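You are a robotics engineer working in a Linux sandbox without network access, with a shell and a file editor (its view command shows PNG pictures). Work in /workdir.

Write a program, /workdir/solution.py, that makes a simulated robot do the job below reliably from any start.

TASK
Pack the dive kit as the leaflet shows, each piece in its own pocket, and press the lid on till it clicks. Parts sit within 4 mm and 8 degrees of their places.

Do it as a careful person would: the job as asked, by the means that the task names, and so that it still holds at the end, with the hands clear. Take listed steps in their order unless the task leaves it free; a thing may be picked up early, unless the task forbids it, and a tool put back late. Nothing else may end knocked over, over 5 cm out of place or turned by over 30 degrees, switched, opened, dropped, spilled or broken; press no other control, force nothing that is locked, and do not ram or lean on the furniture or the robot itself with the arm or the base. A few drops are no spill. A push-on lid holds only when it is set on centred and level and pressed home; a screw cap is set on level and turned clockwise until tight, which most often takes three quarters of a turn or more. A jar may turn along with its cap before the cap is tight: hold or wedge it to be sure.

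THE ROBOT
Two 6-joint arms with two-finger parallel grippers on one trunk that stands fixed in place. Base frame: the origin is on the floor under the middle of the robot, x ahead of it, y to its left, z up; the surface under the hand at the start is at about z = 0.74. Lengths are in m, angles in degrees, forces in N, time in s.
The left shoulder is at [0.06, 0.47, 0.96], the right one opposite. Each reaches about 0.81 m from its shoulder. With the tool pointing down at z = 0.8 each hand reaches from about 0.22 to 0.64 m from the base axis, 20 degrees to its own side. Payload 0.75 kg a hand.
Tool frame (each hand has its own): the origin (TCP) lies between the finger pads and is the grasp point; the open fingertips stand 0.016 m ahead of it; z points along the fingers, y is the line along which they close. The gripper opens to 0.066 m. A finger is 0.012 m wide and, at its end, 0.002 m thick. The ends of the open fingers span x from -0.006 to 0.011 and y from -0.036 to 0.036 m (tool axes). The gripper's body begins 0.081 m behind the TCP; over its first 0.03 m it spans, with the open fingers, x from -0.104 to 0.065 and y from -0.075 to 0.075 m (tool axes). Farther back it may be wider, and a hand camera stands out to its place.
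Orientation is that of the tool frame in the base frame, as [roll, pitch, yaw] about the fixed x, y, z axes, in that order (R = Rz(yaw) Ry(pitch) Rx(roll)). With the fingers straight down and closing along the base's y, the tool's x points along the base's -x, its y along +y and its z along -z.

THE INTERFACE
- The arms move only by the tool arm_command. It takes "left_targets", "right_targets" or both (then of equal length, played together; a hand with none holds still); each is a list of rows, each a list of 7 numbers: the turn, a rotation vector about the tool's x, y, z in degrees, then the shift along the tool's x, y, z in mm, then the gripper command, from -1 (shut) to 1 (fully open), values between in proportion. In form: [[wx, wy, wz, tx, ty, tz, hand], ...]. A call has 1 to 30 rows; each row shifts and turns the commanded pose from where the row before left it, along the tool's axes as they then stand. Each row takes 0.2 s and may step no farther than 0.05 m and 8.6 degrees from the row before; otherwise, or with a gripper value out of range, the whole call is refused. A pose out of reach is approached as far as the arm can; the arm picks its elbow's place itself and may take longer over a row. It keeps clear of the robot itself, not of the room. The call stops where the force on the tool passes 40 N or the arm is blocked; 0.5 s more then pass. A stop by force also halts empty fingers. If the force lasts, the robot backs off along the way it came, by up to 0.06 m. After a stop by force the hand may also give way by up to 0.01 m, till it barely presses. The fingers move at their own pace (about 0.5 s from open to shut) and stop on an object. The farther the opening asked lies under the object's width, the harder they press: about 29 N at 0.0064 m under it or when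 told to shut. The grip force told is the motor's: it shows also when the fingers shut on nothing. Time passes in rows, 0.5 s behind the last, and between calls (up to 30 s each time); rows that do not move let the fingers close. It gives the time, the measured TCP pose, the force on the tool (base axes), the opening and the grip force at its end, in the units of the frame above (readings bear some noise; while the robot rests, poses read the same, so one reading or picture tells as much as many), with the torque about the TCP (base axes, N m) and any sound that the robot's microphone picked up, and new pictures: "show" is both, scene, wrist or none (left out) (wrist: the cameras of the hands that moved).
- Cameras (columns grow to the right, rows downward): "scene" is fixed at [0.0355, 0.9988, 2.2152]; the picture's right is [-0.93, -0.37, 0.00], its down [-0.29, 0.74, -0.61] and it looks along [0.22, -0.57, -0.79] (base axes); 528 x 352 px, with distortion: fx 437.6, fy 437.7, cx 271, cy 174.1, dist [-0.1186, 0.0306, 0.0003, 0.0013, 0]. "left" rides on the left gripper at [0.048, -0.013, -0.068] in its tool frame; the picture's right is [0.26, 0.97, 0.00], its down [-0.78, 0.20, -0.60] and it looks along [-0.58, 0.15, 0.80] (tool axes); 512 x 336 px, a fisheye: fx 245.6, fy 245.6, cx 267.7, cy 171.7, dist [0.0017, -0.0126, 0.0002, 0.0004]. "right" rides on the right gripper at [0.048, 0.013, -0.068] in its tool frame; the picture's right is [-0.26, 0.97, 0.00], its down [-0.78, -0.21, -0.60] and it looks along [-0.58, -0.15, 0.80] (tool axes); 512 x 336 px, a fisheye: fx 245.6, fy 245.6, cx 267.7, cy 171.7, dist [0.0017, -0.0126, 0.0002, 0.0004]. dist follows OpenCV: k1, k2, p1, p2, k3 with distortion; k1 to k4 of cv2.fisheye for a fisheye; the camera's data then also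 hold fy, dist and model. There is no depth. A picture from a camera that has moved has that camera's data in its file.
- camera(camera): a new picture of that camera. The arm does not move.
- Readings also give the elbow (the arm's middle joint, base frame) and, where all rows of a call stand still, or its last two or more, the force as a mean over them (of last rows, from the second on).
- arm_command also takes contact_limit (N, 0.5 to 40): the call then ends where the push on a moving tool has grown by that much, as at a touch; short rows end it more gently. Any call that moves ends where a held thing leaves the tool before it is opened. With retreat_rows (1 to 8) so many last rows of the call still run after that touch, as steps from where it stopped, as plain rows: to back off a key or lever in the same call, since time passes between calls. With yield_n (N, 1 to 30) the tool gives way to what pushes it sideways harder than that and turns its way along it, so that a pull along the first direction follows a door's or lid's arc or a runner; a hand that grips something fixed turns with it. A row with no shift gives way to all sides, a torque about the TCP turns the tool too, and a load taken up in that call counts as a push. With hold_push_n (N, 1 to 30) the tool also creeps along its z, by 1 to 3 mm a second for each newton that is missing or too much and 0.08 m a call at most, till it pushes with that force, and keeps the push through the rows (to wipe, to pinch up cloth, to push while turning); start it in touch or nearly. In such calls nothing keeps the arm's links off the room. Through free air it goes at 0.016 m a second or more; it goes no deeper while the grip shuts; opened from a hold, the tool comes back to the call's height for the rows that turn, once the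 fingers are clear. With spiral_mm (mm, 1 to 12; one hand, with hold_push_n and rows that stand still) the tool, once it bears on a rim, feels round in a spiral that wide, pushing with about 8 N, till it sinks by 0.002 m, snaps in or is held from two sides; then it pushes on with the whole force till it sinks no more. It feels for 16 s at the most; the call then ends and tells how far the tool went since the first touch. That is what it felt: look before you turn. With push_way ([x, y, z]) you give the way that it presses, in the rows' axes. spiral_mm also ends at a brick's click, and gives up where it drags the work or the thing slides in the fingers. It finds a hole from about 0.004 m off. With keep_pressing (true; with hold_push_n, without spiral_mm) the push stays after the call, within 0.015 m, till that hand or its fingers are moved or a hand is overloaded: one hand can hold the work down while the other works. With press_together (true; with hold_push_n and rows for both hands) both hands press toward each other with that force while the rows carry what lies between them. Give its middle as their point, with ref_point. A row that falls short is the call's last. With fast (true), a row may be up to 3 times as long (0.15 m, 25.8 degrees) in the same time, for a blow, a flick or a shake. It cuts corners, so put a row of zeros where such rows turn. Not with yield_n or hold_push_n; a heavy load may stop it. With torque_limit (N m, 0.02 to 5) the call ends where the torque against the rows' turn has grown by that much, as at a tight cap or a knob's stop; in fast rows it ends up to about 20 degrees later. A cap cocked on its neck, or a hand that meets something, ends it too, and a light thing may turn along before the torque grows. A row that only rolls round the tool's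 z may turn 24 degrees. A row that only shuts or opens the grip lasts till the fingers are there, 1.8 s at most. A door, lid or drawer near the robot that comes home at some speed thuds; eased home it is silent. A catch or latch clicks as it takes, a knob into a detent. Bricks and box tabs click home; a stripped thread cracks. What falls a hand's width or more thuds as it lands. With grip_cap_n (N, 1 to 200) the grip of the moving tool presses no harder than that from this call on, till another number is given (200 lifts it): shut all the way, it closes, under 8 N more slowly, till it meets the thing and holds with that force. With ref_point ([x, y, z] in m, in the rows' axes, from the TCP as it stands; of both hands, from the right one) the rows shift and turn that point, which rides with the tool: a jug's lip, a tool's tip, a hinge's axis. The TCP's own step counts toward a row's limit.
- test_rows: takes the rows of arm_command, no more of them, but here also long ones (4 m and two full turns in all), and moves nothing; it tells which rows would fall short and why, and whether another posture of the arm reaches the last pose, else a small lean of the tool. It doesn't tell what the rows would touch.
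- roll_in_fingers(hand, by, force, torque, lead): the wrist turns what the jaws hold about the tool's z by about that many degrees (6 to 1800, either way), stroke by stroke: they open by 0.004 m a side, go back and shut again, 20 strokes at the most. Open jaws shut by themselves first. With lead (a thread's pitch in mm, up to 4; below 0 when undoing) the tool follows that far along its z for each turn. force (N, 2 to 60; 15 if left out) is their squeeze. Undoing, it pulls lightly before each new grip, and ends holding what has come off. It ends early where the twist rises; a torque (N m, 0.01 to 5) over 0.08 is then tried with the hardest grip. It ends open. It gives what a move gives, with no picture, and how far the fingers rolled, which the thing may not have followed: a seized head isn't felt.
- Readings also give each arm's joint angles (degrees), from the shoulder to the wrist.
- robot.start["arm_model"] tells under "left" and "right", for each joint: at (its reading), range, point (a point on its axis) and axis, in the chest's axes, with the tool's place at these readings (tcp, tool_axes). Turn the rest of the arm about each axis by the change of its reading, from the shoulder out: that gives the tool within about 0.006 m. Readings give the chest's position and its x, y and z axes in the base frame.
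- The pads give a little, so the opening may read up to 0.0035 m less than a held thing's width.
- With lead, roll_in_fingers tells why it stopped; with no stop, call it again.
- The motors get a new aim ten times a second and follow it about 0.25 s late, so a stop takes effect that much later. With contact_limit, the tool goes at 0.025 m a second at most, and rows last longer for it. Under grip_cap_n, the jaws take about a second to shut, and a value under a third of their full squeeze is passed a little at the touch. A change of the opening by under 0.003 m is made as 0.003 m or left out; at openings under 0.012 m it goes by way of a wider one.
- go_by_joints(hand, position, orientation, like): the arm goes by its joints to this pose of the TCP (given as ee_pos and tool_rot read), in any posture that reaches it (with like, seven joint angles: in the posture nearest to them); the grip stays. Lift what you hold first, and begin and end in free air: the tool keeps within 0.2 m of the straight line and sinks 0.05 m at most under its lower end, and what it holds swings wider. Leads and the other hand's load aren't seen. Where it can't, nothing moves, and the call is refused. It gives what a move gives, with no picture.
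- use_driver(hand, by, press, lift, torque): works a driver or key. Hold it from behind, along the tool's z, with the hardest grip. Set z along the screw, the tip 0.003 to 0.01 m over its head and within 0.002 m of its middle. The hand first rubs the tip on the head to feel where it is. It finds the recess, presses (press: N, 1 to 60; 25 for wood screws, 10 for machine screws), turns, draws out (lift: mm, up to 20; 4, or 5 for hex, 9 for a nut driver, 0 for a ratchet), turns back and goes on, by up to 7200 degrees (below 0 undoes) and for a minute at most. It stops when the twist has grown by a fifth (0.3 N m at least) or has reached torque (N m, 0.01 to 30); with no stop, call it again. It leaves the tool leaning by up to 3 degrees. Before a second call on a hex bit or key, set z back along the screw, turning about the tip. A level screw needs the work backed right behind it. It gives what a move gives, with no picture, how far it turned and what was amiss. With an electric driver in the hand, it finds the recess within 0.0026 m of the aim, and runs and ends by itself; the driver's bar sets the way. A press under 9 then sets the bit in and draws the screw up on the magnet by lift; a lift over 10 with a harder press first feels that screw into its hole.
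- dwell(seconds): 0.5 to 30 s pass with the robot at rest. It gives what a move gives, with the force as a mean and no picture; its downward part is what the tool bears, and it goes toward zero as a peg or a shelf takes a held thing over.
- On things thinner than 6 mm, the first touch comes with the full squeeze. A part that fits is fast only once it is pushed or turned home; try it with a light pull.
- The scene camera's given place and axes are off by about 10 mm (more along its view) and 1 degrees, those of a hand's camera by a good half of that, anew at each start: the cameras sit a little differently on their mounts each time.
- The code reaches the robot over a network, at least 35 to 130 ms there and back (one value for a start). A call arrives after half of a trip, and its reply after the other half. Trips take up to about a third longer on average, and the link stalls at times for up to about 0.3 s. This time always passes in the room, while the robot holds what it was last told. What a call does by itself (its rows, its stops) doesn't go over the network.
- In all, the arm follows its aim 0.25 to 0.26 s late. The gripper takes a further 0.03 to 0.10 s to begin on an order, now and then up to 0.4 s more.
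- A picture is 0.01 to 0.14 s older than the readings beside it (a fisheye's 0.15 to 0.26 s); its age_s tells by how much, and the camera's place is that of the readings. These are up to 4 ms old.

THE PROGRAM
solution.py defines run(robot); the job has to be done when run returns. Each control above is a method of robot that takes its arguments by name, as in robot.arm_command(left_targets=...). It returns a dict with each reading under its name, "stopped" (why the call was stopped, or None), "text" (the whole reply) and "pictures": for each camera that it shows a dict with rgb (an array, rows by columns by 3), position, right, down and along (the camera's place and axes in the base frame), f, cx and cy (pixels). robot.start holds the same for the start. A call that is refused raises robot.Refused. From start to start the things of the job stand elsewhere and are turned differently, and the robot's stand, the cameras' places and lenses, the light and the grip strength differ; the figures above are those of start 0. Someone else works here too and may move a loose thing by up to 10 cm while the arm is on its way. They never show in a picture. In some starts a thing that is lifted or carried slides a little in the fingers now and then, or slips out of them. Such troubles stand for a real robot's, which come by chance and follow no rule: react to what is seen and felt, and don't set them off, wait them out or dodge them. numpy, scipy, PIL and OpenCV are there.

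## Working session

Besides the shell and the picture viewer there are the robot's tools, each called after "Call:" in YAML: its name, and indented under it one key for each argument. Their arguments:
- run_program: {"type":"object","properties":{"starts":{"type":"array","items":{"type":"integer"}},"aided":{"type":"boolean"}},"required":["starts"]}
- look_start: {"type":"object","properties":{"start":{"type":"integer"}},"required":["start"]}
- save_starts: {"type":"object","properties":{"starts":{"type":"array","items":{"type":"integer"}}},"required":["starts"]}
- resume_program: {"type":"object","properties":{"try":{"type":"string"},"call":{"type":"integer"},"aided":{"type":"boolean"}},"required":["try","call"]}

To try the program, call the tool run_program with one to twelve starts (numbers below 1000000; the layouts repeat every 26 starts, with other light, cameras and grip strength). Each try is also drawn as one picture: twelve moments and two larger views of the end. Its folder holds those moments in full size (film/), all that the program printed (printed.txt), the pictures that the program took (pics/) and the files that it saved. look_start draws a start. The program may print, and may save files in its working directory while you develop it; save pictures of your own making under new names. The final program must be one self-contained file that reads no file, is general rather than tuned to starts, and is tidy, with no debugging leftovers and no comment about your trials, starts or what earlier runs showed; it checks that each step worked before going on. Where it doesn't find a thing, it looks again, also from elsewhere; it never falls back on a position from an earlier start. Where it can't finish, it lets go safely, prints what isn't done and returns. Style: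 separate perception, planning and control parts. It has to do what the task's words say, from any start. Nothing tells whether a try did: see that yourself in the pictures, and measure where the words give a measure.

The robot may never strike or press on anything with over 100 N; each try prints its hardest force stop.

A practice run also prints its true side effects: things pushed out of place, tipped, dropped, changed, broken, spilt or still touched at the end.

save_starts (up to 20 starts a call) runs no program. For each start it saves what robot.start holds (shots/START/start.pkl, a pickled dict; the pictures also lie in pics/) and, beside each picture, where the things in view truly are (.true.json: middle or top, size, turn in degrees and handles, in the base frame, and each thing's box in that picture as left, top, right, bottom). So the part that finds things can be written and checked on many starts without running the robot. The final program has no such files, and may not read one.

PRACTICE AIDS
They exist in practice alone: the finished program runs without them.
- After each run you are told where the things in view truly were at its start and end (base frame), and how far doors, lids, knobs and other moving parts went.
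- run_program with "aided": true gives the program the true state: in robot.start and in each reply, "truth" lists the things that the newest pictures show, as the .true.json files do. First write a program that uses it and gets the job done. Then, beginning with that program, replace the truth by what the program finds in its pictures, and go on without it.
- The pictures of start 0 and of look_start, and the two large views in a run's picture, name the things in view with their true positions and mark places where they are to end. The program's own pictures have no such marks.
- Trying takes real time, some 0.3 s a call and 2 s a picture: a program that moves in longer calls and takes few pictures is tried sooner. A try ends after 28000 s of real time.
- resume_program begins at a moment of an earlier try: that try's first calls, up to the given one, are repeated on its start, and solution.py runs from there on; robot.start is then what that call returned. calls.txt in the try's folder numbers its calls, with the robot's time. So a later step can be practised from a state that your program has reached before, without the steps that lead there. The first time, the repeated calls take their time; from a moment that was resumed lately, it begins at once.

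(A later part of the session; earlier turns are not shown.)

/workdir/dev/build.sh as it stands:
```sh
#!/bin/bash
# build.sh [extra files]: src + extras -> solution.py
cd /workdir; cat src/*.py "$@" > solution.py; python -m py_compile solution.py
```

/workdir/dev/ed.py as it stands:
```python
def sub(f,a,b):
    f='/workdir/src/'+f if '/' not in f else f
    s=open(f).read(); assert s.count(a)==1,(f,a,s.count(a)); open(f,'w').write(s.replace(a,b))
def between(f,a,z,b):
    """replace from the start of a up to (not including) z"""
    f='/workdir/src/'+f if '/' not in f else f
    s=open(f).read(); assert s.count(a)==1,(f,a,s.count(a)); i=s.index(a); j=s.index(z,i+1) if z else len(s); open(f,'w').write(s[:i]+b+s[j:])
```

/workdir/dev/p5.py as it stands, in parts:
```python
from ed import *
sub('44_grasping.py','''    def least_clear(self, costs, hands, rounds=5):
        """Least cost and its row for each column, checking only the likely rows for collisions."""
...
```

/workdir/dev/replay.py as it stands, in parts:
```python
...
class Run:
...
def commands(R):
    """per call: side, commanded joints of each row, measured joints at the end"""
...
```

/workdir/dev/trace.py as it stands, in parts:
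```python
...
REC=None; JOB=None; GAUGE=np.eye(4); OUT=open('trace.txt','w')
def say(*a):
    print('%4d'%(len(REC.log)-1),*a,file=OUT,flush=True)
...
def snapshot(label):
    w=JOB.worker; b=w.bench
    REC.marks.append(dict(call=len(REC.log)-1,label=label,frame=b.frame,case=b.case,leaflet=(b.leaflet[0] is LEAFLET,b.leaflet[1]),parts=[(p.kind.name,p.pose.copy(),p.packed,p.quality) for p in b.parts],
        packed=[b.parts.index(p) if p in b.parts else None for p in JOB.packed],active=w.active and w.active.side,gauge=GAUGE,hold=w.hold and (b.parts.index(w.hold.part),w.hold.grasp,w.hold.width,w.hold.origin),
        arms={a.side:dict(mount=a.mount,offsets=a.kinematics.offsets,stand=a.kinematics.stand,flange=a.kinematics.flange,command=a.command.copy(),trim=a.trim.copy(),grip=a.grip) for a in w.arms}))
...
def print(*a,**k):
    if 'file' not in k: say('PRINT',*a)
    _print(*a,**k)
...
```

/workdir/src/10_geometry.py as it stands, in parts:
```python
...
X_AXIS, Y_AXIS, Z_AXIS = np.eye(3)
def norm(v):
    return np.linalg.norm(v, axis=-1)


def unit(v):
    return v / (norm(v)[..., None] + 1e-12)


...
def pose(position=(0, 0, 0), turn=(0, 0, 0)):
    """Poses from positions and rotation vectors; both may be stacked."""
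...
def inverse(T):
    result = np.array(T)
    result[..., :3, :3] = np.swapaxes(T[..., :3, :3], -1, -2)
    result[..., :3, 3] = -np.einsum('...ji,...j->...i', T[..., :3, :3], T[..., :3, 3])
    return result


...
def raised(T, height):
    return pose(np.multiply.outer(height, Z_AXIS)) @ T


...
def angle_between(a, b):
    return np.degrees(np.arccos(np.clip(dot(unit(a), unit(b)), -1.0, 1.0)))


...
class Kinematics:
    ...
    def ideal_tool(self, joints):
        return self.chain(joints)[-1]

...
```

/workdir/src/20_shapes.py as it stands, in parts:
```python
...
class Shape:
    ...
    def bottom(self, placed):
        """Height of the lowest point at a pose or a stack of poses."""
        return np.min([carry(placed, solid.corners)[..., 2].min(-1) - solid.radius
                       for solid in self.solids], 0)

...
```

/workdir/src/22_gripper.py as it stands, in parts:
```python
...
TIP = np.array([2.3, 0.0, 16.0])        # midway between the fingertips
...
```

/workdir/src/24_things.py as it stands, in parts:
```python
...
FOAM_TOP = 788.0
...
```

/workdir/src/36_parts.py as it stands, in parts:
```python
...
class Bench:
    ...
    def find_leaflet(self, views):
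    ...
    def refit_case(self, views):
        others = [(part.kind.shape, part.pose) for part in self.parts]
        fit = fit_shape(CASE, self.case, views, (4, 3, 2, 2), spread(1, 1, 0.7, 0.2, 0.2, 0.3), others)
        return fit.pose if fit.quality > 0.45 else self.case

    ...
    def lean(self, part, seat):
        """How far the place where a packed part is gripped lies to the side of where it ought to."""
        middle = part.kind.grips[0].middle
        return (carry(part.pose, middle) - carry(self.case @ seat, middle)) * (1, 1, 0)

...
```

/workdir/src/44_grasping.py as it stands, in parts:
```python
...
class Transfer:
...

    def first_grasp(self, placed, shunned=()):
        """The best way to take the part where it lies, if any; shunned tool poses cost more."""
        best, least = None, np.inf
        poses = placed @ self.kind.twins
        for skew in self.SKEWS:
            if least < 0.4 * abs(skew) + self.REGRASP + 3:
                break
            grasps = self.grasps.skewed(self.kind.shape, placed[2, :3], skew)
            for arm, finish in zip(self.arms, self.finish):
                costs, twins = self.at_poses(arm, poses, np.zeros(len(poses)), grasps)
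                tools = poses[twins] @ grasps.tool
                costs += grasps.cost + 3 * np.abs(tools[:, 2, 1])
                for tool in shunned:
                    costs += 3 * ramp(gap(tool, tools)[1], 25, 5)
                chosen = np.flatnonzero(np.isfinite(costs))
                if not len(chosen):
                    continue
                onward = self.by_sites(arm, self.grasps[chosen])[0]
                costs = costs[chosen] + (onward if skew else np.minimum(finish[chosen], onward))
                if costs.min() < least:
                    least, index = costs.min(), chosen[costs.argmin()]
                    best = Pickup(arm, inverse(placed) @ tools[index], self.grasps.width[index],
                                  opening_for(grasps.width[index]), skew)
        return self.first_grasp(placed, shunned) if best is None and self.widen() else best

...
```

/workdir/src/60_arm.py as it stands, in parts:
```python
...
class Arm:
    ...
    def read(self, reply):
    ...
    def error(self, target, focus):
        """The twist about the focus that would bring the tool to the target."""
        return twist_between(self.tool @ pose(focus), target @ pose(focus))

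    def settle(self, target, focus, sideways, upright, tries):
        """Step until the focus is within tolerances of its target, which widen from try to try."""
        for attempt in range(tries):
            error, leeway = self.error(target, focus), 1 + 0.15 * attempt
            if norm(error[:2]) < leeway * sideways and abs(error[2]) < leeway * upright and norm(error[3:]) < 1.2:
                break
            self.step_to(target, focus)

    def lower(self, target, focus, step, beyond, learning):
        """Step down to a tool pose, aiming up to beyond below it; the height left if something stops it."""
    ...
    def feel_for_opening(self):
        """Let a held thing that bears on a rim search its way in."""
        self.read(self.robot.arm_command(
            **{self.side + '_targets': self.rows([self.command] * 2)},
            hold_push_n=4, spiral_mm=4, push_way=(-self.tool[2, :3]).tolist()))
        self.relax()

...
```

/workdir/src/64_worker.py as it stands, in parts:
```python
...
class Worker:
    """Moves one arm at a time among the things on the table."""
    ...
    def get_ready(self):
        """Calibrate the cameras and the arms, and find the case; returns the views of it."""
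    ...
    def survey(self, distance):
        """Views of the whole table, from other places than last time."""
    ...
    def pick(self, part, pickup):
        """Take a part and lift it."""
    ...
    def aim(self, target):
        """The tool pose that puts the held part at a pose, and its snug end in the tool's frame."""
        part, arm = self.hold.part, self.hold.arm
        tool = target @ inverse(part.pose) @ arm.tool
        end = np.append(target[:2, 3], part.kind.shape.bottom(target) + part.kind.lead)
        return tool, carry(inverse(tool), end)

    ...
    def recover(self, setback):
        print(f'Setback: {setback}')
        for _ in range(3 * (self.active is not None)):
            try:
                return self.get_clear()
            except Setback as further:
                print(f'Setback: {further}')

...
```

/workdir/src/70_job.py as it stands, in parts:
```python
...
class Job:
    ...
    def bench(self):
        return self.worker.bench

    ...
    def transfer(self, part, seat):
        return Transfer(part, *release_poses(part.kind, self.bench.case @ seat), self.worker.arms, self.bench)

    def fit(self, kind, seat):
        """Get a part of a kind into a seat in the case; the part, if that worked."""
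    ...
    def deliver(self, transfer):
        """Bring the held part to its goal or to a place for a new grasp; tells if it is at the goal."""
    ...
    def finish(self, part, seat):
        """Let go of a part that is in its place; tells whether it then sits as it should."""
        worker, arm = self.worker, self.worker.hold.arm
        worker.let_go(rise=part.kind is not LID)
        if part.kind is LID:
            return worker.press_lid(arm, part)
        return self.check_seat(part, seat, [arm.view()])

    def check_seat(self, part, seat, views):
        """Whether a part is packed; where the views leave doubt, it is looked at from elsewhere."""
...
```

```bash
cd /workdir/dev; cp -r ../src /tmp/src_025; cat > p7.py <<'EOF'
from ed import *
sub('44_grasping.py','''    def first_grasp(self, placed, shunned=()):
        """The best way to take the part where it lies, if any; shunned tool poses cost more."""''','''    def first_grasp(self, placed, shunned=(), to_goal=True):
        """The best way to take the part where it lies, if any; shunned tool poses cost more."""''')
sub('44_grasping.py',"(onward if skew else np.minimum(finish[chosen], onward))","(np.minimum(finish[chosen], onward) if to_goal and not skew else onward)")
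sub('44_grasping.py',"return self.first_grasp(placed, shunned) if best","return self.first_grasp(placed, shunned, to_goal) if best")
EOF
python p7.py
cat > e14.py <<'EOF'


VAR=dict(drop=4,settle=False)
_rp=release_poses
def release_poses(kind,seat):
    P,c=_rp(kind,seat); return (raised(P,VAR['drop']),c) if kind.lead else (P,c)
def insert(self, goal, view, offset, patient=True):
    arm, kind = self.hold.arm, self.hold.part.kind
    goal = self.bench.refit_case([view]) @ pose(offset) @ inverse(self.bench.case) @ goal
    tool, focus = self.aim(goal)
    rim = FOAM_TOP - kind.shape.bottom(goal) - kind.lead
    inward = unit((arm.kinematics.shoulder - goal[:3, 3]) * (1, 1, 0))
    arm.clicks = 0
    arm.lower(raised(tool, rim + 4), focus, 6, 0, 0.4)
    for shift in (0.0, 0.7):
        aimed = pose(shift * inward) @ tool
        arm.settle(raised(aimed, rim + 2.5), focus, 0.3, 0.9, tries=14)
        left = arm.lower(aimed, focus, 4, 1, 0.0)
        on_rim = left > 3.2 and abs(left - rim) < 4
        if not on_rim: break
    if on_rim:
        arm.feel_for_opening()
        left = arm.lower(tool, focus, 4, 1, 0.0)
        if norm(arm.error(tool, focus)[:2]) > 4: return False
    if left > 3.2: return False
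    if VAR['settle'] or left < -2: arm.settle(raised(tool, max(left,0)), TIP, 0.5, 2.0, tries=4)
    VAR['note']='left %.1f shift %.1f spiral %d tooltilt %.0f err %s'%(left,shift,on_rim,angle_between(tool[:3,2],-Z_AXIS),arm.error(tool,TIP)[:3])
    self.hold.part.pose = raised(goal,-VAR['drop'])
    return True
Worker.insert=insert
def RESUME(job):
    job.seats=job.seats[-2:]; job.packed=[None]*2; w=job.worker
    def run():
        views = w.get_ready(); job.bench.find_leaflet(views); job.survey(280.0, views)
        for trial in range(12):
            i=trial%2; kind,seat=job.seats[i]; part=job.packed[i]
            VAR.update([dict(drop=4,settle=False),dict(drop=4,settle=True),dict(drop=6,settle=False)][trial%3])
            try:
                if part:
                    part.packed=False; tr=job.transfer(part,seat); part.pose=pose(0.5*job.bench.lean(part,seat))@job.bench.case@seat
                    pk=tr.first_grasp(part.pose,to_goal=False); w.pick(part,pk); w.hold.square=False; job.deliver(tr)
            except Setback as s: w.recover(s)
            part=job.packed[i]=job.fit(kind,seat)
            if part:
                job.check_seat(part,seat,[]); t=min((t for t in REC.truth if 'screw' in t['name']),key=lambda t:norm(np.array(t['centre'])*1000-(GAUGE@part.pose)[:3,3]))
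                snapshot('trial'); say('TRIAL',VAR,'TILT',t['tilt'],'lean %.1f'%norm(job.bench.lean(part,seat)))
    job.run=run
EOF
./build.sh dev/trace.py dev/e14.py
```

```text
(no output)
```

Call:
run_program:
  starts: [13,15,6,11]
  aided: true

```text
start 13: the program ran to its end; ended at 1480 s after 754 calls; force stops 0; side effects: none; picture: runs/026_start13/film.png
truly, at the start (base frame, m): silver housing middle [0.575, -0.257, 0.768], turned -82.0 degrees; kit camera middle [0.635, -0.443, 0.76], turned -36.0 degrees; twin charger middle [0.481, -0.526, 0.759], turned 100.0 degrees; yellow float middle [0.319, -0.207, 0.762], turned -8.0 degrees; green dive light middle [0.327, -0.571, 0.755], turned -113.0 degrees; blue buckle middle [0.288, -0.358, 0.761], turned -105.0 degrees; blue buckle middle [0.719, -0.338, 0.753], turned -145.0 degrees; red filter middle [0.45, -0.26, 0.774], turned 0.0 degrees; purple filter middle [0.45, -0.29, 0.774], turned 0.0 degrees; orange filter middle [0.45, -0.23, 0.774], turned 0.0 degrees; white battery middle [0.567, -0.542, 0.756], turned -72.0 degrees; white battery middle [0.398, -0.359, 0.765], turned -31.0 degrees; white battery middle [0.43, -0.44, 0.765], turned 100.0 degrees; black knob screw middle [0.339, -0.439, 0.761], turned 2.0 degrees; black knob screw middle [0.316, -0.268, 0.761], turned -61.0 degrees; clear case lid middle [0.45, 0.258, 0.779], turned 0.0 degrees
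truly, at the end (base frame, m): silver housing middle [0.575, -0.257, 0.768], turned -82.0 degrees; kit camera middle [0.635, -0.443, 0.76], turned -36.0 degrees; twin charger middle [0.481, -0.526, 0.759], turned 100.0 degrees; yellow float middle [0.319, -0.207, 0.762], turned -8.0 degrees; green dive light middle [0.327, -0.571, 0.755], turned -113.0 degrees; blue buckle middle [0.288, -0.358, 0.761], turned -105.0 degrees; blue buckle middle [0.719, -0.338, 0.753], turned -145.0 degrees; red filter middle [0.45, -0.26, 0.774], turned 0.0 degrees; purple filter middle [0.45, -0.29, 0.774], turned 0.0 degrees; orange filter middle [0.45, -0.23, 0.774], turned 0.0 degrees; white battery middle [0.567, -0.542, 0.756], turned -72.0 degrees; white battery middle [0.398, -0.359, 0.765], turned -31.0 degrees; white battery middle [0.43, -0.44, 0.765], turned 100.0 degrees; black knob screw middle [0.489, -0.139, 0.784], turned 49.0 degrees; black knob screw middle [0.527, -0.138, 0.783], turned 167.0 degrees; clear case lid middle [0.45, 0.258, 0.779], turned 0.0 degrees
The lid is not on.

start 15: the program ran to its end; ended at 1694 s after 856 calls; force stops 0; side effects: none; picture: runs/026_start15/film.png
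truly, at the start (base frame, m): silver housing middle [0.66, -0.176, 0.768], turned -22.0 degrees; kit camera middle [0.632, -0.523, 0.755], turned -57.0 degrees; twin charger middle [0.645, -0.394, 0.762], turned -170.0 degrees; yellow float middle [0.433, -0.183, 0.762], turned 177.0 degrees; green dive light middle [0.747, -0.423, 0.755], turned -24.0 degrees; blue buckle middle [0.378, -0.072, 0.761], turned 59.0 degrees; blue buckle middle [0.407, -0.38, 0.761], turned 22.0 degrees; red filter middle [0.55, -0.21, 0.774], turned 0.0 degrees; purple filter middle [0.55, -0.24, 0.774], turned 0.0 degrees; orange filter middle [0.55, -0.18, 0.774], turned 0.0 degrees; white battery middle [0.55, -0.495, 0.757], turned -106.0 degrees; white battery middle [0.55, -0.315, 0.769], turned 0.0 degrees; white battery middle [0.55, -0.345, 0.769], turned 0.0 degrees; black knob screw middle [0.398, -0.134, 0.761], turned -35.0 degrees; black knob screw middle [0.704, -0.314, 0.761], turned -42.0 degrees; clear case lid middle [0.526, 0.35, 0.779], turned 89.0 degrees
truly, at the end (base frame, m): silver housing middle [0.66, -0.176, 0.768], turned -22.0 degrees; kit camera middle [0.632, -0.523, 0.755], turned -57.0 degrees; twin charger middle [0.645, -0.394, 0.762], turned -170.0 degrees; yellow float middle [0.433, -0.183, 0.762], turned 177.0 degrees; green dive light middle [0.747, -0.423, 0.755], turned -24.0 degrees; blue buckle middle [0.378, -0.072, 0.761], turned 59.0 degrees; blue buckle middle [0.407, -0.38, 0.761], turned 22.0 degrees; red filter middle [0.55, -0.21, 0.774], turned 0.0 degrees; purple filter middle [0.55, -0.24, 0.774], turned 0.0 degrees; orange filter middle [0.55, -0.18, 0.774], turned 0.0 degrees; white battery middle [0.55, -0.495,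 0.757], turned -106.0 degrees; white battery middle [0.55, -0.315, 0.769], turned 0.0 degrees; white battery middle [0.55, -0.345, 0.769], turned 0.0 degrees; black knob screw middle [0.59, -0.089, 0.784], turned 64.0 degrees; black knob screw middle [0.627, -0.089, 0.783], turned 161.0 degrees; clear case lid middle [0.526, 0.35, 0.779], turned 89.0 degrees
The lid is not on.

start 6: the program ran to its end; ended at 1587 s after 616 calls; force stops 0; side effects: none; picture: runs/026_start6/film.png
truly, at the start (base frame, m): silver housing middle [0.669, -0.184, 0.766], turned -93.0 degrees; kit camera middle [0.336, -0.159, 0.763], turned 161.0 degrees; twin charger middle [0.624, -0.433, 0.762], turned -136.0 degrees; yellow float middle [0.362, -0.299, 0.762], turned -31.0 degrees; green dive light middle [0.437, -0.527, 0.755], turned -74.0 degrees; blue buckle middle [0.344, -0.546, 0.753], turned 37.0 degrees; blue buckle middle [0.645, -0.268, 0.761], turned -161.0 degrees; red filter middle [0.5, -0.21, 0.774], turned 0.0 degrees; purple filter middle [0.5, -0.24, 0.774], turned 0.0 degrees; orange filter middle [0.5, -0.18, 0.774], turned 0.0 degrees; white battery middle [0.551, -0.317, 0.765], turned 98.0 degrees; white battery middle [0.448, -0.328, 0.765], turned 134.0 degrees; white battery middle [0.5, -0.345, 0.769], turned 0.0 degrees; black knob screw middle [0.408, -0.191, 0.761], turned -112.0 degrees; black knob screw middle [0.567, -0.175, 0.761], turned 30.0 degrees; clear case lid middle [0.523, 0.341, 0.779], turned 179.0 degrees
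truly, at the end (base frame, m): silver housing middle [0.669, -0.184, 0.766], turned -93.0 degrees; kit camera middle [0.336, -0.159, 0.763], turned 161.0 degrees; twin charger middle [0.624, -0.433, 0.762], turned -136.0 degrees; yellow float middle [0.362, -0.299, 0.762], turned -31.0 degrees; green dive light middle [0.437, -0.527, 0.755], turned -74.0 degrees; blue buckle middle [0.344, -0.546, 0.753], turned 37.0 degrees; blue buckle middle [0.645, -0.268, 0.761], turned -161.0 degrees; red filter middle [0.5, -0.21, 0.774], turned 0.0 degrees; purple filter middle [0.5, -0.24, 0.774], turned 0.0 degrees; orange filter middle [0.5, -0.18, 0.774], turned 0.0 degrees; white battery middle [0.551, -0.317, 0.765], turned 98.0 degrees; white battery middle [0.448, -0.328, 0.765], turned 134.0 degrees; white battery middle [0.5, -0.345, 0.769], turned 0.0 degrees; black knob screw middle [0.539, -0.089, 0.784], turned 63.0 degrees; black knob screw middle [0.577, -0.088, 0.783], turned 146.0 degrees; clear case lid middle [0.523, 0.341, 0.779], turned 179.0 degrees
Setback: the screw is not where it was
Setback: the screw cannot be found
Setback: the screw cannot be found
Setback: the screw cannot be found
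Setback: the screw cannot be found
Setback: the screw cannot be found
Setback: the screw cannot be found
Setback: the screw cannot be found
Setback: the screw cannot be found
Setback: the screw cannot be found
Setback: the screw cannot be found
Setback: the screw cannot be found
Setback: the screw cannot be found
Setback: the screw cannot be found
Setback: the screw cannot be found
Setback: the screw cannot be found
Setback: the screw cannot be found
Setback: the screw cannot be found
Setback: the screw cannot be found
Setback: the screw cannot be found
Setback: the screw cannot be found
Setback: the screw cannot be found
Setback: the screw cannot be found
Setback: the screw cannot be found
Setback: the screw cannot be found
Setback: the screw cannot be found
Setback: the screw cannot be found
Setback: the screw cannot be found
Setback: the screw cannot be found
Setback: the screw cannot be found
Setback: the screw cannot be found
Setback: the screw cannot be found
Setback: the screw cannot be found
Setback: the screw cannot be found
Setback: the screw cannot be found
Setback: the screw cannot be found
Setback: the screw cannot be found
Setback: the screw cannot be found
Setback: the screw cannot be found
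Setback: the screw cannot be found
Setback: the screw cannot be found
Not packed: screw
The lid is not on.

start 11: the program ran to its end; ended at 1956 s after 813 calls; force stops 0; side effects: none; picture: runs/026_start11/film.png
truly, at the start (base frame, m): silver housing middle [0.642, -0.189, 0.768], turned -138.0 degrees; kit camera middle [0.64, -0.319, 0.763], turned -180.0 degrees; twin charger middle [0.751, -0.364, 0.754], turned -163.0 degrees; yellow float middle [0.358, -0.185, 0.762], turned 130.0 degrees; green dive light middle [0.501, -0.534, 0.755], turned 145.0 degrees; blue buckle middle [0.618, -0.422, 0.761], turned 20.0 degrees; blue buckle middle [0.405, -0.312, 0.761], turned -115.0 degrees; red filter middle [0.5, -0.21, 0.774], turned 0.0 degrees; purple filter middle [0.5, -0.24, 0.774], turned 0.0 degrees; orange filter middle [0.5, -0.18, 0.774], turned 0.0 degrees; white battery middle [0.329, -0.263, 0.765], turned 3.0 degrees; white battery middle [0.5, -0.315, 0.769], turned 0.0 degrees; white battery middle [0.5, -0.345, 0.769], turned 0.0 degrees; black knob screw middle [0.545, -0.423, 0.761], turned -107.0 degrees; black knob screw middle [0.573, -0.321, 0.761], turned 153.0 degrees; clear case lid middle [0.5, 0.308, 0.779], turned 0.0 degrees
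truly, at the end (base frame, m): silver housing middle [0.642, -0.189, 0.768], turned -138.0 degrees; kit camera middle [0.64, -0.319, 0.763], turned -180.0 degrees; twin charger middle [0.751, -0.364, 0.754], turned -163.0 degrees; yellow float middle [0.358, -0.185, 0.762], turned 130.0 degrees; green dive light middle [0.501, -0.534, 0.755], turned 145.0 degrees; blue buckle middle [0.618, -0.422, 0.761], turned 20.0 degrees; blue buckle middle [0.405, -0.312, 0.761], turned -115.0 degrees; red filter middle [0.5, -0.21, 0.774], turned 0.0 degrees; purple filter middle [0.5, -0.24, 0.774], turned 0.0 degrees; orange filter middle [0.5, -0.18, 0.774], turned 0.0 degrees; white battery middle [0.329, -0.263, 0.765], turned 3.0 degrees; white battery middle [0.5, -0.315, 0.769], turned 0.0 degrees; white battery middle [0.5, -0.345, 0.769], turned 0.0 degrees; black knob screw middle [0.539, -0.088, 0.783], turned -116.0 degrees; black knob screw middle [0.577, -0.088, 0.783], turned -146.0 degrees; clear case lid middle [0.5, 0.308, 0.779], turned 0.0 degrees
Setback: the screw is not where it was
Setback: a pose was out of reach
Setback: a pose was out of reach
Setback: a pose was out of reach
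Setback: a pose was out of reach
Setback: a pose was out of reach
Setback: a pose was out of reach
Setback: a pose was out of reach
Setback: a pose was out of reach
Setback: a pose was out of reach
Setback: a pose was out of reach
Setback: a pose was out of reach
Setback: a pose was out of reach
Setback: a pose was out of reach
Setback: a pose was out of reach
Setback: a pose was out of reach
Setback: a pose was out of reach
Setback: a pose was out of reach
Setback: a pose was out of reach
Setback: a pose was out of reach
Setback: a pose was out of reach
Setback: the screw cannot be found
Setback: the screw cannot be found
Setback: the screw cannot be found
Setback: the screw cannot be found
Setback: the screw cannot be found
Setback: the screw cannot be found
Setback: the screw cannot be found
Setback: the screw cannot be found
Setback: the screw cannot be found
Setback: the screw cannot be found
Setback: a pose was out of reach
Setback: a pose was out of reach
Setback: a pose was out of reach
Setback: a pose was out of reach
Setback: a pose was out of reach
Setback: the screw cannot be found
Setback: the screw cannot be found
Setback: the screw cannot be found
Setback: the screw cannot be found
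Setback: the screw cannot be found
Setback: the screw cannot be found
Setback: the screw cannot be found
Setback: the screw cannot be found
Setback: the screw cannot be found
Setback: the screw cannot be found
Not packed: screw
The lid is not on.
```

```bash
cd /workdir/runs; grep -h TRIAL 026_*/trace.txt | cut -c1-200; echo; grep -n -B12 -A25 -m1 "not where" 026_start6/trace.txt | cut -c1-170
```

```text
  80 TRIAL {'drop': 4, 'settle': False, 'note': 'left -0.8 shift 0.0 spiral 0 tooltilt 65 err [-0.2  0.2  0.8]'} TILT 0 lean 0.9
 123 TRIAL {'drop': 4, 'settle': True, 'note': 'left 0.1 shift 0.0 spiral 0 tooltilt 40 err [-0.3  0.   0.2]'} TILT 3 lean 1.6
 199 TRIAL {'drop': 6, 'settle': False, 'note': 'left 0.2 shift 0.7 spiral 0 tooltilt 30 err [ 0.5  0.3 -0.2]'} TILT 4 lean 1.7
 282 TRIAL {'drop': 4, 'settle': False, 'note': 'left 0.3 shift 0.0 spiral 0 tooltilt 45 err [ 0.2  0.4 -0.3]'} TILT 0 lean 0.7
 366 TRIAL {'drop': 4, 'settle': True, 'note': 'left 0.4 shift 0.7 spiral 0 tooltilt 30 err [ 0.   0.5 -0.9]'} TILT 4 lean 1.8
 422 TRIAL {'drop': 6, 'settle': False, 'note': 'left -1.4 shift 0.0 spiral 0 tooltilt 30 err [0.6 0.1 1.4]'} TILT 0 lean 0.6
 569 TRIAL {'drop': 4, 'settle': True, 'note': 'left -3.5 shift 0.7 spiral 1 tooltilt 29 err [ 0.  -0.2  1. ]'} TILT 4 lean 1.8
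 727 TRIAL {'drop': 4, 'settle': False, 'note': 'left -0.3 shift 0.0 spiral 0 tooltilt 39 err [-0.7  0.1  0.3]'} TILT 3 lean 1.7
 812 TRIAL {'drop': 6, 'settle': False, 'note': 'left 0.6 shift 0.7 spiral 0 tooltilt 30 err [ 0.5  0.8 -0.6]'} TILT 0 lean 0.6
 105 TRIAL {'drop': 4, 'settle': False, 'note': 'left 0.0 shift 0.0 spiral 0 tooltilt 40 err [ 1.   0.4 -0.1]'} TILT 0 lean 0.8
 139 TRIAL {'drop': 4, 'settle': True, 'note': 'left 0.5 shift 0.0 spiral 0 tooltilt 56 err [-0.1 -0.  -0.1]'} TILT 0 lean 0.6
 189 TRIAL {'drop': 6, 'settle': False, 'note': 'left -1.5 shift 0.0 spiral 0 tooltilt 30 err [0.  0.1 1.5]'} TILT 0 lean 0.9
 255 TRIAL {'drop': 4, 'settle': False, 'note': 'left -0.3 shift 0.7 spiral 0 tooltilt 30 err [0.6 0.4 0.3]'} TILT 0 lean 0.9
 328 TRIAL {'drop': 4, 'settle': True, 'note': 'left -1.1 shift 0.7 spiral 0 tooltilt 30 err [-0.   0.6  0.7]'} TILT 4 lean 1.7
 398 TRIAL {'drop': 6, 'settle': False, 'note': 'left 0.0 shift 0.7 spiral 0 tooltilt 30 err [ 1.   0.5 -0. ]'} TILT 0 lean 0.4
 451 TRIAL {'drop': 4, 'settle': False, 'note': 'left 0.4 shift 0.0 spiral 0 tooltilt 30 err [-0.7 -0.1 -0.4]'} TILT 2 lean 1.2
 510 TRIAL {'drop': 4, 'settle': True, 'note': 'left 0.5 shift 0.0 spiral 0 tooltilt 30 err [-0.4 -0.2 -1.1]'} TILT 3 lean 1.9
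 585 TRIAL {'drop': 6, 'settle': False, 'note': 'left -4.9 shift 0.7 spiral 1 tooltilt 30 err [ 0.4  0.4 -0.1]'} TILT 4 lean 1.7
 639 TRIAL {'drop': 4, 'settle': False, 'note': 'left 0.6 shift 0.0 spiral 0 tooltilt 50 err [-0.3 -0.5 -0.6]'} TILT 0 lean 0.7
 692 TRIAL {'drop': 4, 'settle': True, 'note': 'left 0.4 shift 0.0 spiral 0 tooltilt 30 err [ 0.2 -0.4 -0.3]'} TILT 0 lean 0.8
 753 TRIAL {'drop': 6, 'settle': False, 'note': 'left -0.1 shift 0.7 spiral 0 tooltilt 30 err [1.  0.5 0.1]'} TILT 3 lean 1.6
 103 TRIAL {'drop': 4, 'settle': False, 'note': 'left -1.0 shift 0.0 spiral 0 tooltilt 45 err [0.9 0.5 1. ]'} TILT 2 lean 1.3
 141 TRIAL {'drop': 4, 'settle': True, 'note': 'left 0.3 shift 0.0 spiral 0 tooltilt 39 err [ 0.3  0.1 -0.3]'} TILT 1 lean 1.1
 212 TRIAL {'drop': 6, 'settle': False, 'note': 'left -7.1 shift 0.7 spiral 1 tooltilt 40 err [ 0.5 -0.1 -0.5]'} TILT 10 lean 2.6
 269 TRIAL {'drop': 4, 'settle': False, 'note': 'left -2.1 shift 0.0 spiral 0 tooltilt 30 err [-0.3 -0.1  1.7]'} TILT 2 lean 1.0
 334 TRIAL {'drop': 4, 'settle': True, 'note': 'left 0.7 shift 0.0 spiral 0 tooltilt 40 err [-0.5 -0.   0. ]'} TILT 0 lean 0.5
 390 TRIAL {'drop': 6, 'settle': False, 'note': 'left -0.5 shift 0.0 spiral 0 tooltilt 29 err [-0.1  0.2  0.5]'} TILT 1 lean 0.9
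 443 TRIAL {'drop': 4, 'settle': False, 'note': 'left 0.7 shift 0.0 spiral 0 tooltilt 51 err [ 0.5 -0.3 -0.7]'} TILT 0 lean 0.6
 518 TRIAL {'drop': 4, 'settle': True, 'note': 'left 1.3 shift 0.7 spiral 0 tooltilt 30 err [ 0.2 -0.2 -0.5]'} TILT 5 lean 1.9
 611 TRIAL {'drop': 6, 'settle': False, 'note': 'left -7.0 shift 0.7 spiral 1 tooltilt 40 err [0.7 0.  0.3]'} TILT 11 lean 2.7
 671 TRIAL {'drop': 4, 'settle': False, 'note': 'left 0.6 shift 0.0 spiral 0 tooltilt 45 err [ 0.3  0.2 -0.6]'} TILT 5 lean 1.8
 797 TRIAL {'drop': 4, 'settle': True, 'note': 'left 3.2 shift 0.7 spiral 0 tooltilt 40 err [ 0.3 -0.1 -3.2]'} TILT 2 lean 1.2
 855 TRIAL {'drop': 6, 'settle': False, 'note': 'left -0.9 shift 0.0 spiral 0 tooltilt 30 err [0.8 0.1 0.9]'} TILT 4 lean 1.7
  80 TRIAL {'drop': 4, 'settle': False, 'note': 'left 1.0 shift 0.0 spiral 0 tooltilt 56 err [ 0.8  0.5 -1. ]'} TILT 0 lean 0.8
 109 TRIAL {'drop': 4, 'settle': True, 'note': 'left -0.0 shift 0.0 spiral 0 tooltilt 60 err [ 0.   0.3 -0.4]'} TILT 0 lean 0.9
 166 TRIAL {'drop': 6, 'settle': False, 'note': 'left 0.8 shift 0.0 spiral 0 tooltilt 45 err [-0.2 -1.2 -0.8]'} TILT 11 lean 2.9
 231 TRIAL {'drop': 4, 'settle': False, 'note': 'left 2.6 shift 0.7 spiral 0 tooltilt 30 err [ 0.5 -0.  -2.6]'} TILT 0 lean 0.9
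 397 TRIAL {'drop': 6, 'settle': False, 'note': 'left 0.9 shift 0.7 spiral 0 tooltilt 30 err [ 0.1  0.8 -0.9]'} TILT 0 lean 0.2
 467 TRIAL {'drop': 4, 'settle': True, 'note': 'left -0.7 shift 0.0 spiral 0 tooltilt 30 err [-0.4 -0.3  1. ]'} TILT 4 lean 1.7
 527 TRIAL {'drop': 4, 'settle': False, 'note': 'left -0.8 shift 0.0 spiral 0 tooltilt 30 err [0.6 0.4 0.8]'} TILT 5 lean 1.8
 615 TRIAL {'drop': 6, 'settle': False, 'note': 'left -0.5 shift 0.7 spiral 0 tooltilt 30 err [0.5 0.6 0.5]'} TILT 0 lean 0.8

90- 222     insert True (0, 0, 0)
91- 225   seat screw 1 q0.61 shown0.55 off [-0.  -0.4  0.7] err[ 1.   0.6 -0.3] yaw0.0 tilt0/0
92- 228   seat screw 3 q0.67 shown0.57 off [-0.3 -0.2  1.2] err[0.7 0.8 0.2] yaw0.0 tilt1/0
93- 228   doubt -> True 0s err[0.7 0.8 0.2] yaw0.0 tilt1/0
94- 228   done cpu 4s clock 540 real 563
95- 231   seat screw 3 q0.65 shown0.68 off [-0.5 -0.3  1.2] err[0.5 0.7 0.2] yaw0.0 tilt1/0
96- 231   doubt -> True 0s err[0.5 0.7 0.2] yaw0.0 tilt1/0
97- 231   lean [-0.8 -0.5  0. ] err[0.5 0.7 0.2] yaw0.0 tilt1/0
98- 231 TRIAL {'drop': 4, 'settle': False, 'note': 'left 2.6 shift 0.7 spiral 0 tooltilt 30 err [ 0.5 -0.  -2.6]'} TILT 0 lean 0.9
99- 231   lean [-2.8  0.6  0. ] err[-1.1  0.6  0.8] yaw0.0 tilt3/11 <<<
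100- 231   pick right w25 tilt30 margin16 tip [ 0.   0.  14.3] 
101- 234   confirm False err[-0.4  0.3  0. ] yaw0.0 tilt0/11 <<<
102: 234 PRINT Setback: the screw is not where it was
103- 236 recovered; holding False
104- 236 == screw
105- 238   seen False 0.92 0s [118  67  -5] err[-0.4  0.3  0. ] yaw0.0 tilt0/11 <<<
106- 238 FORGET screw [118  67  -5] err[-0.4  0.3  0. ] yaw0.0 tilt0/11 <<<
107- 238 search 8s 2 views {} missing []
108- 238    found screw 0.60 [ 209 -133  -27] err[-161.9  -89.6  -23.4] yaw0.0 tilt90/0 <<<
109- 240   seen False 0.60 6s [ 209 -133  -27] err[-199.9  -90.6  -22.4] yaw0.0 tilt90/11 <<<
110- 240 FORGET screw [ 209 -133  -27] err[-199.9  -90.6  -22.4] yaw0.0 tilt90/11 <<<
111- 240 search 7s 2 views {} missing ['screw']
112- 243 search 11s 3 views {} missing ['screw']
113- 243 search 39s 3 views {'thorough': True} missing ['screw']
114- 258 search 11s 12 views {'thorough': False} missing ['screw']
115- 258 search 34s 12 views {'thorough': True} missing ['screw']
116- 273 search 14s 12 views {'thorough': False} missing ['screw']
117- 273 search 37s 12 views {'thorough': True} missing ['screw']
118- 273 PRINT Setback: the screw cannot be found
119- 274 recovered; holding False
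120- 289 search 12s 12 views {'thorough': False} missing ['screw']
121- 289 search 49s 12 views {'thorough': True} missing ['screw']
122- 289 PRINT Setback: the screw cannot be found
123- 290 recovered; holding False
124- 306 search 10s 12 views {'thorough': False} missing []
125- 306    found screw 0.58 [-244 -212  -39] err[-67.5 248.4 -88.1] yaw0.0 tilt72/64 <<<
126- 309   seen False 0.58 7s [-244 -212  -39] err[-278.5  362.4  -34.1] yaw0.0 tilt72/11 <<<
127- 309 FORGET screw [-244 -212  -39] err[-278.5  362.4  -34.1] yaw0.0 tilt72/11 <<<
```

```bash
cd /workdir/runs; grep -n -B8 -A22 -m1 "not where" 026_start11/trace.txt | cut -c1-170; echo ...; grep -n -B8 -A22 -m1 "out of reach" 026_start11/trace.txt | cut -c1-170
```

```text
34-  80   seat screw 3 q0.77 shown0.56 off [-0.5 -0.4  1. ] err[0.5 0.6 1. ] yaw0.0 tilt1/0
35-  80   doubt -> True 0s err[0.5 0.6 1. ] yaw0.0 tilt1/0
36-  80   lean [-0.7 -0.6  0. ] err[0.5 0.6 1. ] yaw0.0 tilt1/0
37-  80 TRIAL {'drop': 4, 'settle': False, 'note': 'left -0.8 shift 0.0 spiral 0 tooltilt 65 err [-0.2  0.2  0.8]'} TILT 0 lean 0.9
38-  80 == screw
39-  82   seen True 0.91 0s [453  35 -27] err[-0.4 -0.5  0.1] yaw0.0 tilt90/90
40-  82   pick right w25 tilt30 margin11 tip [ 0.  0. 18.] 
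41-  86   confirm False err[-33.4 -51.5   0.1] yaw0.0 tilt90/90 <<<
42:  86 PRINT Setback: the screw is not where it was
43-  88 recovered; holding False
44-  90   seen False 0.91 7s [453  35 -27] err[-33.4 -51.5   0.1] yaw0.0 tilt90/90 <<<
45-  90 FORGET screw [453  35 -27] err[-33.4 -51.5   0.1] yaw0.0 tilt90/90 <<<
46-  90 search 1s 2 views {} missing []
47-  90    found screw 0.96 [403  68 -27] err[-0.1 -0.8  0. ] yaw0.0 tilt90/90
48-  92   seen True 0.89 0s [403  68 -27] err[-0.3 -0.8  0.1] yaw0.0 tilt90/90
49-  92   pick right w25 tilt50 margin22 tip [ 0.   0.  16.1] 
50-  94   confirm True err[-0.2 -0.4  0. ] yaw0.0 tilt90/90
51- 101   to [118  30  -1] tilt0/40
52- 103     hand q0.60 shown0.70  w-1.1 [ 0.1 -0.3  0.1 -0.2 -0.1 -0.2] err[ 1.  -0.4 -0. ] yaw0.0 tilt0/0
53- 112     lower left 0.1 [-0.3  0.5 -0.1  0.1 -0.2  0.1]
54- 113     insert True (0, 0, 0)
55- 116   seat screw 1 q0.54 shown1.00 off [-0.4  1.1 -0.5] err[ 0.6  0.1 -1.5] yaw0.0 tilt1/3
56- 119   seat screw 3 q0.53 shown0.60 off [-0.7  1.1  0.8] err[ 0.3  0.1 -0.2] yaw0.0 tilt2/3
57- 119   doubt -> True 0s err[ 0.3  0.1 -0.2] yaw0.0 tilt2/3
58- 119   done cpu 15s clock 366 real 400
59- 123   seat screw 3 q0.59 shown0.59 off [-1.   0.8  1.1] err[ 0.  -0.2  0.1] yaw0.0 tilt1/3
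60- 123   doubt -> True 0s err[ 0.  -0.2  0.1] yaw0.0 tilt1/3
61- 123   lean [-1.3  1.   0. ] err[ 0.  -0.2  0.1] yaw0.0 tilt1/3
62- 123 TRIAL {'drop': 4, 'settle': True, 'note': 'left 0.1 shift 0.0 spiral 0 tooltilt 40 err [-0.3  0.   0.2]'} TILT 3 lean 1.6
63- 123   lean [-0.7 -0.6  0. ] err[0.5 0.6 1. ] yaw0.0 tilt1/0
64- 123   pick right w25 tilt30 margin15 tip [ 0.   0.  14.3] 
...
82- 199   seat screw 3 q0.70 shown0.54 off [1.1 0.6 1. ] err[1.1 0.6 0. ] yaw0.0 tilt2/4
83- 199   doubt -> True 0s err[1.1 0.6 0. ] yaw0.0 tilt2/4
84- 199   lean [1.5 0.9 0. ] err[1.1 0.6 0. ] yaw0.0 tilt2/4
85- 199 TRIAL {'drop': 6, 'settle': False, 'note': 'left 0.2 shift 0.7 spiral 0 tooltilt 30 err [ 0.5  0.3 -0.2]'} TILT 4 lean 1.7
86- 199   lean [-1.3  1.   0. ] err[ 0.  -0.2  0.1] yaw0.0 tilt1/3
87- 199   pick right w25 tilt30 margin16 tip [-0.   0.  14.3] 
88- 201   confirm True err[ 0.8 -0.2 -0.7] yaw0.0 tilt0/3
89- 208   to [  30 -146  -31] tilt72/42
90: 210 PRINT Setback: a pose was out of reach
91- 213 recovered; holding True
92- 213 == screw
93- 213   to [  30 -146  -31] tilt72/42
94- 214 PRINT Setback: a pose was out of reach
95- 217 recovered; holding True
96- 217   to [  30 -146  -31] tilt72/42
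97- 218 PRINT Setback: a pose was out of reach
98- 221 recovered; holding True
99- 221   to [  30 -146  -31] tilt72/42
100- 222 PRINT Setback: a pose was out of reach
101- 225 recovered; holding True
102- 225   to [  30 -146  -31] tilt72/42
103- 226 REFUSED go_by_joints it found no way there; nothing moved
104- 227     hand q0.75 shown0.78  w-0.6 [-0.4 -0.7 -0.6  0.9 -0.5 -0.5] err[-0.7  0.3  0.1] yaw0.0 tilt72/70
105- 232     lower left 0.2 [-0.5  0.6 -0.2  0.  -0.2 -0. ]
106- 237   seen True 0.93 0s [  29 -150  -27] err[-0.7 -0.4 -0.3] yaw0.0 tilt90/90
107- 237   pick right w25 tilt40 margin16 tip [-0.  -0.  16.2] 
108- 238 PRINT Setback: a pose was out of reach
109- 240 recovered; holding False
110- 242   seen True 0.94 0s [  29 -149  -27] err[-0.3 -0.1 -0.3] yaw0.0 tilt90/90
111- 242   pick right w25 tilt45 margin15 tip [-0.   0.  16.2] 
112- 244   confirm True err[-0.1 -0.6  0.1] yaw0.0 tilt90/90
```

```bash
cd /workdir/dev; cat > x6.py <<'EOF'
from replay import *
import os
np.set_printoptions(precision=1)
for d in sorted(glob.glob('/workdir/runs/0[12]*')):
    run=os.path.basename(d)
    if not os.path.exists(d+'/log.pkl') or not any(run.startswith(p) for p in sys.argv[1:]): continue
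    if 'out of reach' not in open(d+'/trace.txt').read(): continue
    R=Run(run); C=commands(R); n=0
    for i,l in enumerate(R.log):
        if l['reply'] and 'out of reach' in l['reply']['text']:
            n+=1
            if n>9: break
            h,cmd,j=C[i]; a=R.arms[h]; T=a.kinematics.ideal_tool(cmd[-1])
            print(run,i,l['tag'][-24:],h,len(cmd),[x[:150] for x in l['reply']['text'].split('\n') if 'reach' in x]); print('    cmd',cmd[-1],'meas',j,'tcp',T[:3,3],'z',T[:3,2].round(2),'x',T[:3,0].round(2), 'raw',np.array(l['reply'][h+'_joint angles']))
EOF
python x6.py 019 021 023 024 026
```

```text
024_start13 520 fit/pick right 2 ["right hand out of reach, approached as far as the arm can: row 1 (row 1: the arm would meet the robot's body; short by 0.003 m and 0.0 degrees)"]
    cmd [ 18.4  20.  147.5 102.2  35.   70.5] meas [ 17.7  19.2 147.1 100.5  34.4  72.4] tcp [ 292.5 -274.3  774.1] z [ 0.1  0.6 -0.8] x [0.8 0.3 0.4] raw [ 17.7  19.3   0.  147.  100.5  34.3  72.3]
026_start11 210 bring_over right 5 ["right hand out of reach, approached as far as the arm can: row 2 (row 2: the arm would meet the robot's body; short by 0.004 m and 2.0 degrees)"]
    cmd [ 74.5  51.5  66.8 -48.5  69.  -74. ] meas [ 74.1  51.6  66.6 -47.8  68.8 -72.7] tcp [339.2  13.2 814.4] z [ 0.7 -0.2 -0.7] x [ 0.7 -0.1  0.7] raw [ 74.   51.7   0.   66.5 -47.9  68.8 -72.7]
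026_start11 214 fit/bring_over right 8 ["right hand out of reach, approached as far as the arm can: row 5 (row 5: the arm would meet the robot's body; short by 0.008 m and 1.0 degrees)"]
    cmd [ 74.5  51.5  66.8 -48.5  68.7 -73.8] meas [ 74.   51.   67.2 -48.1  68.8 -73.8] tcp [339.2  14.2 814.2] z [ 0.7 -0.2 -0.7] x [ 0.7 -0.1  0.7] raw [ 74.   51.    0.   67.3 -48.2  68.7 -73.8]
026_start11 218 fit/bring_over right 8 ["right hand out of reach, approached as far as the arm can: row 5 (row 5: the arm would meet the robot's body; short by 0.005 m and 0.0 degrees)"]
    cmd [ 74.5  51.5  66.1 -48.5  68.7 -73.8] meas [ 74.2  51.4  66.9 -48.2  68.8 -73.5] tcp [340.2  17.5 817.5] z [ 0.7 -0.1 -0.7] x [ 0.7 -0.1  0.7] raw [ 74.2  51.5   0.   66.9 -48.2  68.9 -73.5]
026_start11 222 fit/bring_over right 8 ["right hand out of reach, approached as far as the arm can: row 5 (row 5: the arm would meet the robot's body; short by 0.005 m and 0.0 degrees)"]
    cmd [ 74.5  51.5  66.3 -48.5  68.7 -73.8] meas [ 74.2  51.4  66.8 -48.3  68.7 -73.7] tcp [339.9  16.5 816.5] z [ 0.7 -0.1 -0.7] x [ 0.7 -0.1  0.7] raw [ 74.2  51.4   0.   66.8 -48.4  68.8 -73.7]
026_start11 238 fit/pick right 12 ["right hand out of reach, approached as far as the arm can: row 9 (row 9: the arm would meet the robot's body; short by 0.007 m and 3.0 degrees)"]
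    cmd [ 74.5  50.   69.3 -47.3  66.1 -75.5] meas [ 73.2  49.2  68.8 -43.7  66.6 -77.7] tcp [333.7  14.3 813.2] z [ 0.7 -0.1 -0.7] x [ 0.7 -0.1  0.7] raw [ 73.1  49.2   0.   68.8 -43.7  66.6 -77.8]
026_start11 294 bring_over right 30 ["right hand out of reach, approached as far as the arm can: row 28 (row 28: the arm would meet the robot's body; short by 0.005 m and 1.0 degrees)"]
    cmd [ 74.4  51.3  67.2 -48.4  68.5 -74. ] meas [ 74.   51.1  67.2 -47.7  68.2 -72.9] tcp [339.2  13.3 814.6] z [ 0.7 -0.2 -0.7] x [ 0.7 -0.1  0.7] raw [ 73.9  51.1   0.   67.2 -47.7  68.1 -73. ]
026_start11 298 fit/bring_over right 8 ["right hand out of reach, approached as far as the arm can: row 5 (row 5: the arm would meet the robot's body; short by 0.005 m and 0.0 degrees)"]
    cmd [ 74.4  51.3  67.2 -48.4  68.2 -73.8] meas [ 74.   51.1  67.3 -48.1  68.3 -73.6] tcp [339.2  14.4 814.4] z [ 0.7 -0.2 -0.7] x [ 0.7 -0.1  0.7] raw [ 74.   51.2   0.   67.3 -48.1  68.3 -73.7]
026_start11 302 fit/bring_over right 8 ["right hand out of reach, approached as far as the arm can: row 5 (row 5: the arm would meet the robot's body; short by 0.005 m and 0.0 degrees)"]
    cmd [ 74.4  51.3  66.5 -48.4  68.2 -73.8] meas [ 74.   50.8  67.1 -47.9  68.3 -74. ] tcp [340.1  17.7 817.7] z [ 0.7 -0.1 -0.7] x [ 0.7 -0.1  0.7] raw [ 74.   50.8   0.   67.1 -48.   68.2 -74. ]
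026_start11 306 fit/bring_over right 8 ["right hand out of reach, approached as far as the arm can: row 5 (row 5: the arm would meet the robot's body; short by 0.008 m and 1.0 degrees)"]
    cmd [ 74.4  51.3  67.2 -48.4  68.2 -73.8] meas [ 74.   50.5  67.7 -48.   68.1 -73.7] tcp [339.2  14.4 814.4] z [ 0.7 -0.2 -0.7] x [ 0.7 -0.1  0.7] raw [ 73.9  50.5   0.   67.7 -48.   68.1 -73.7]
```

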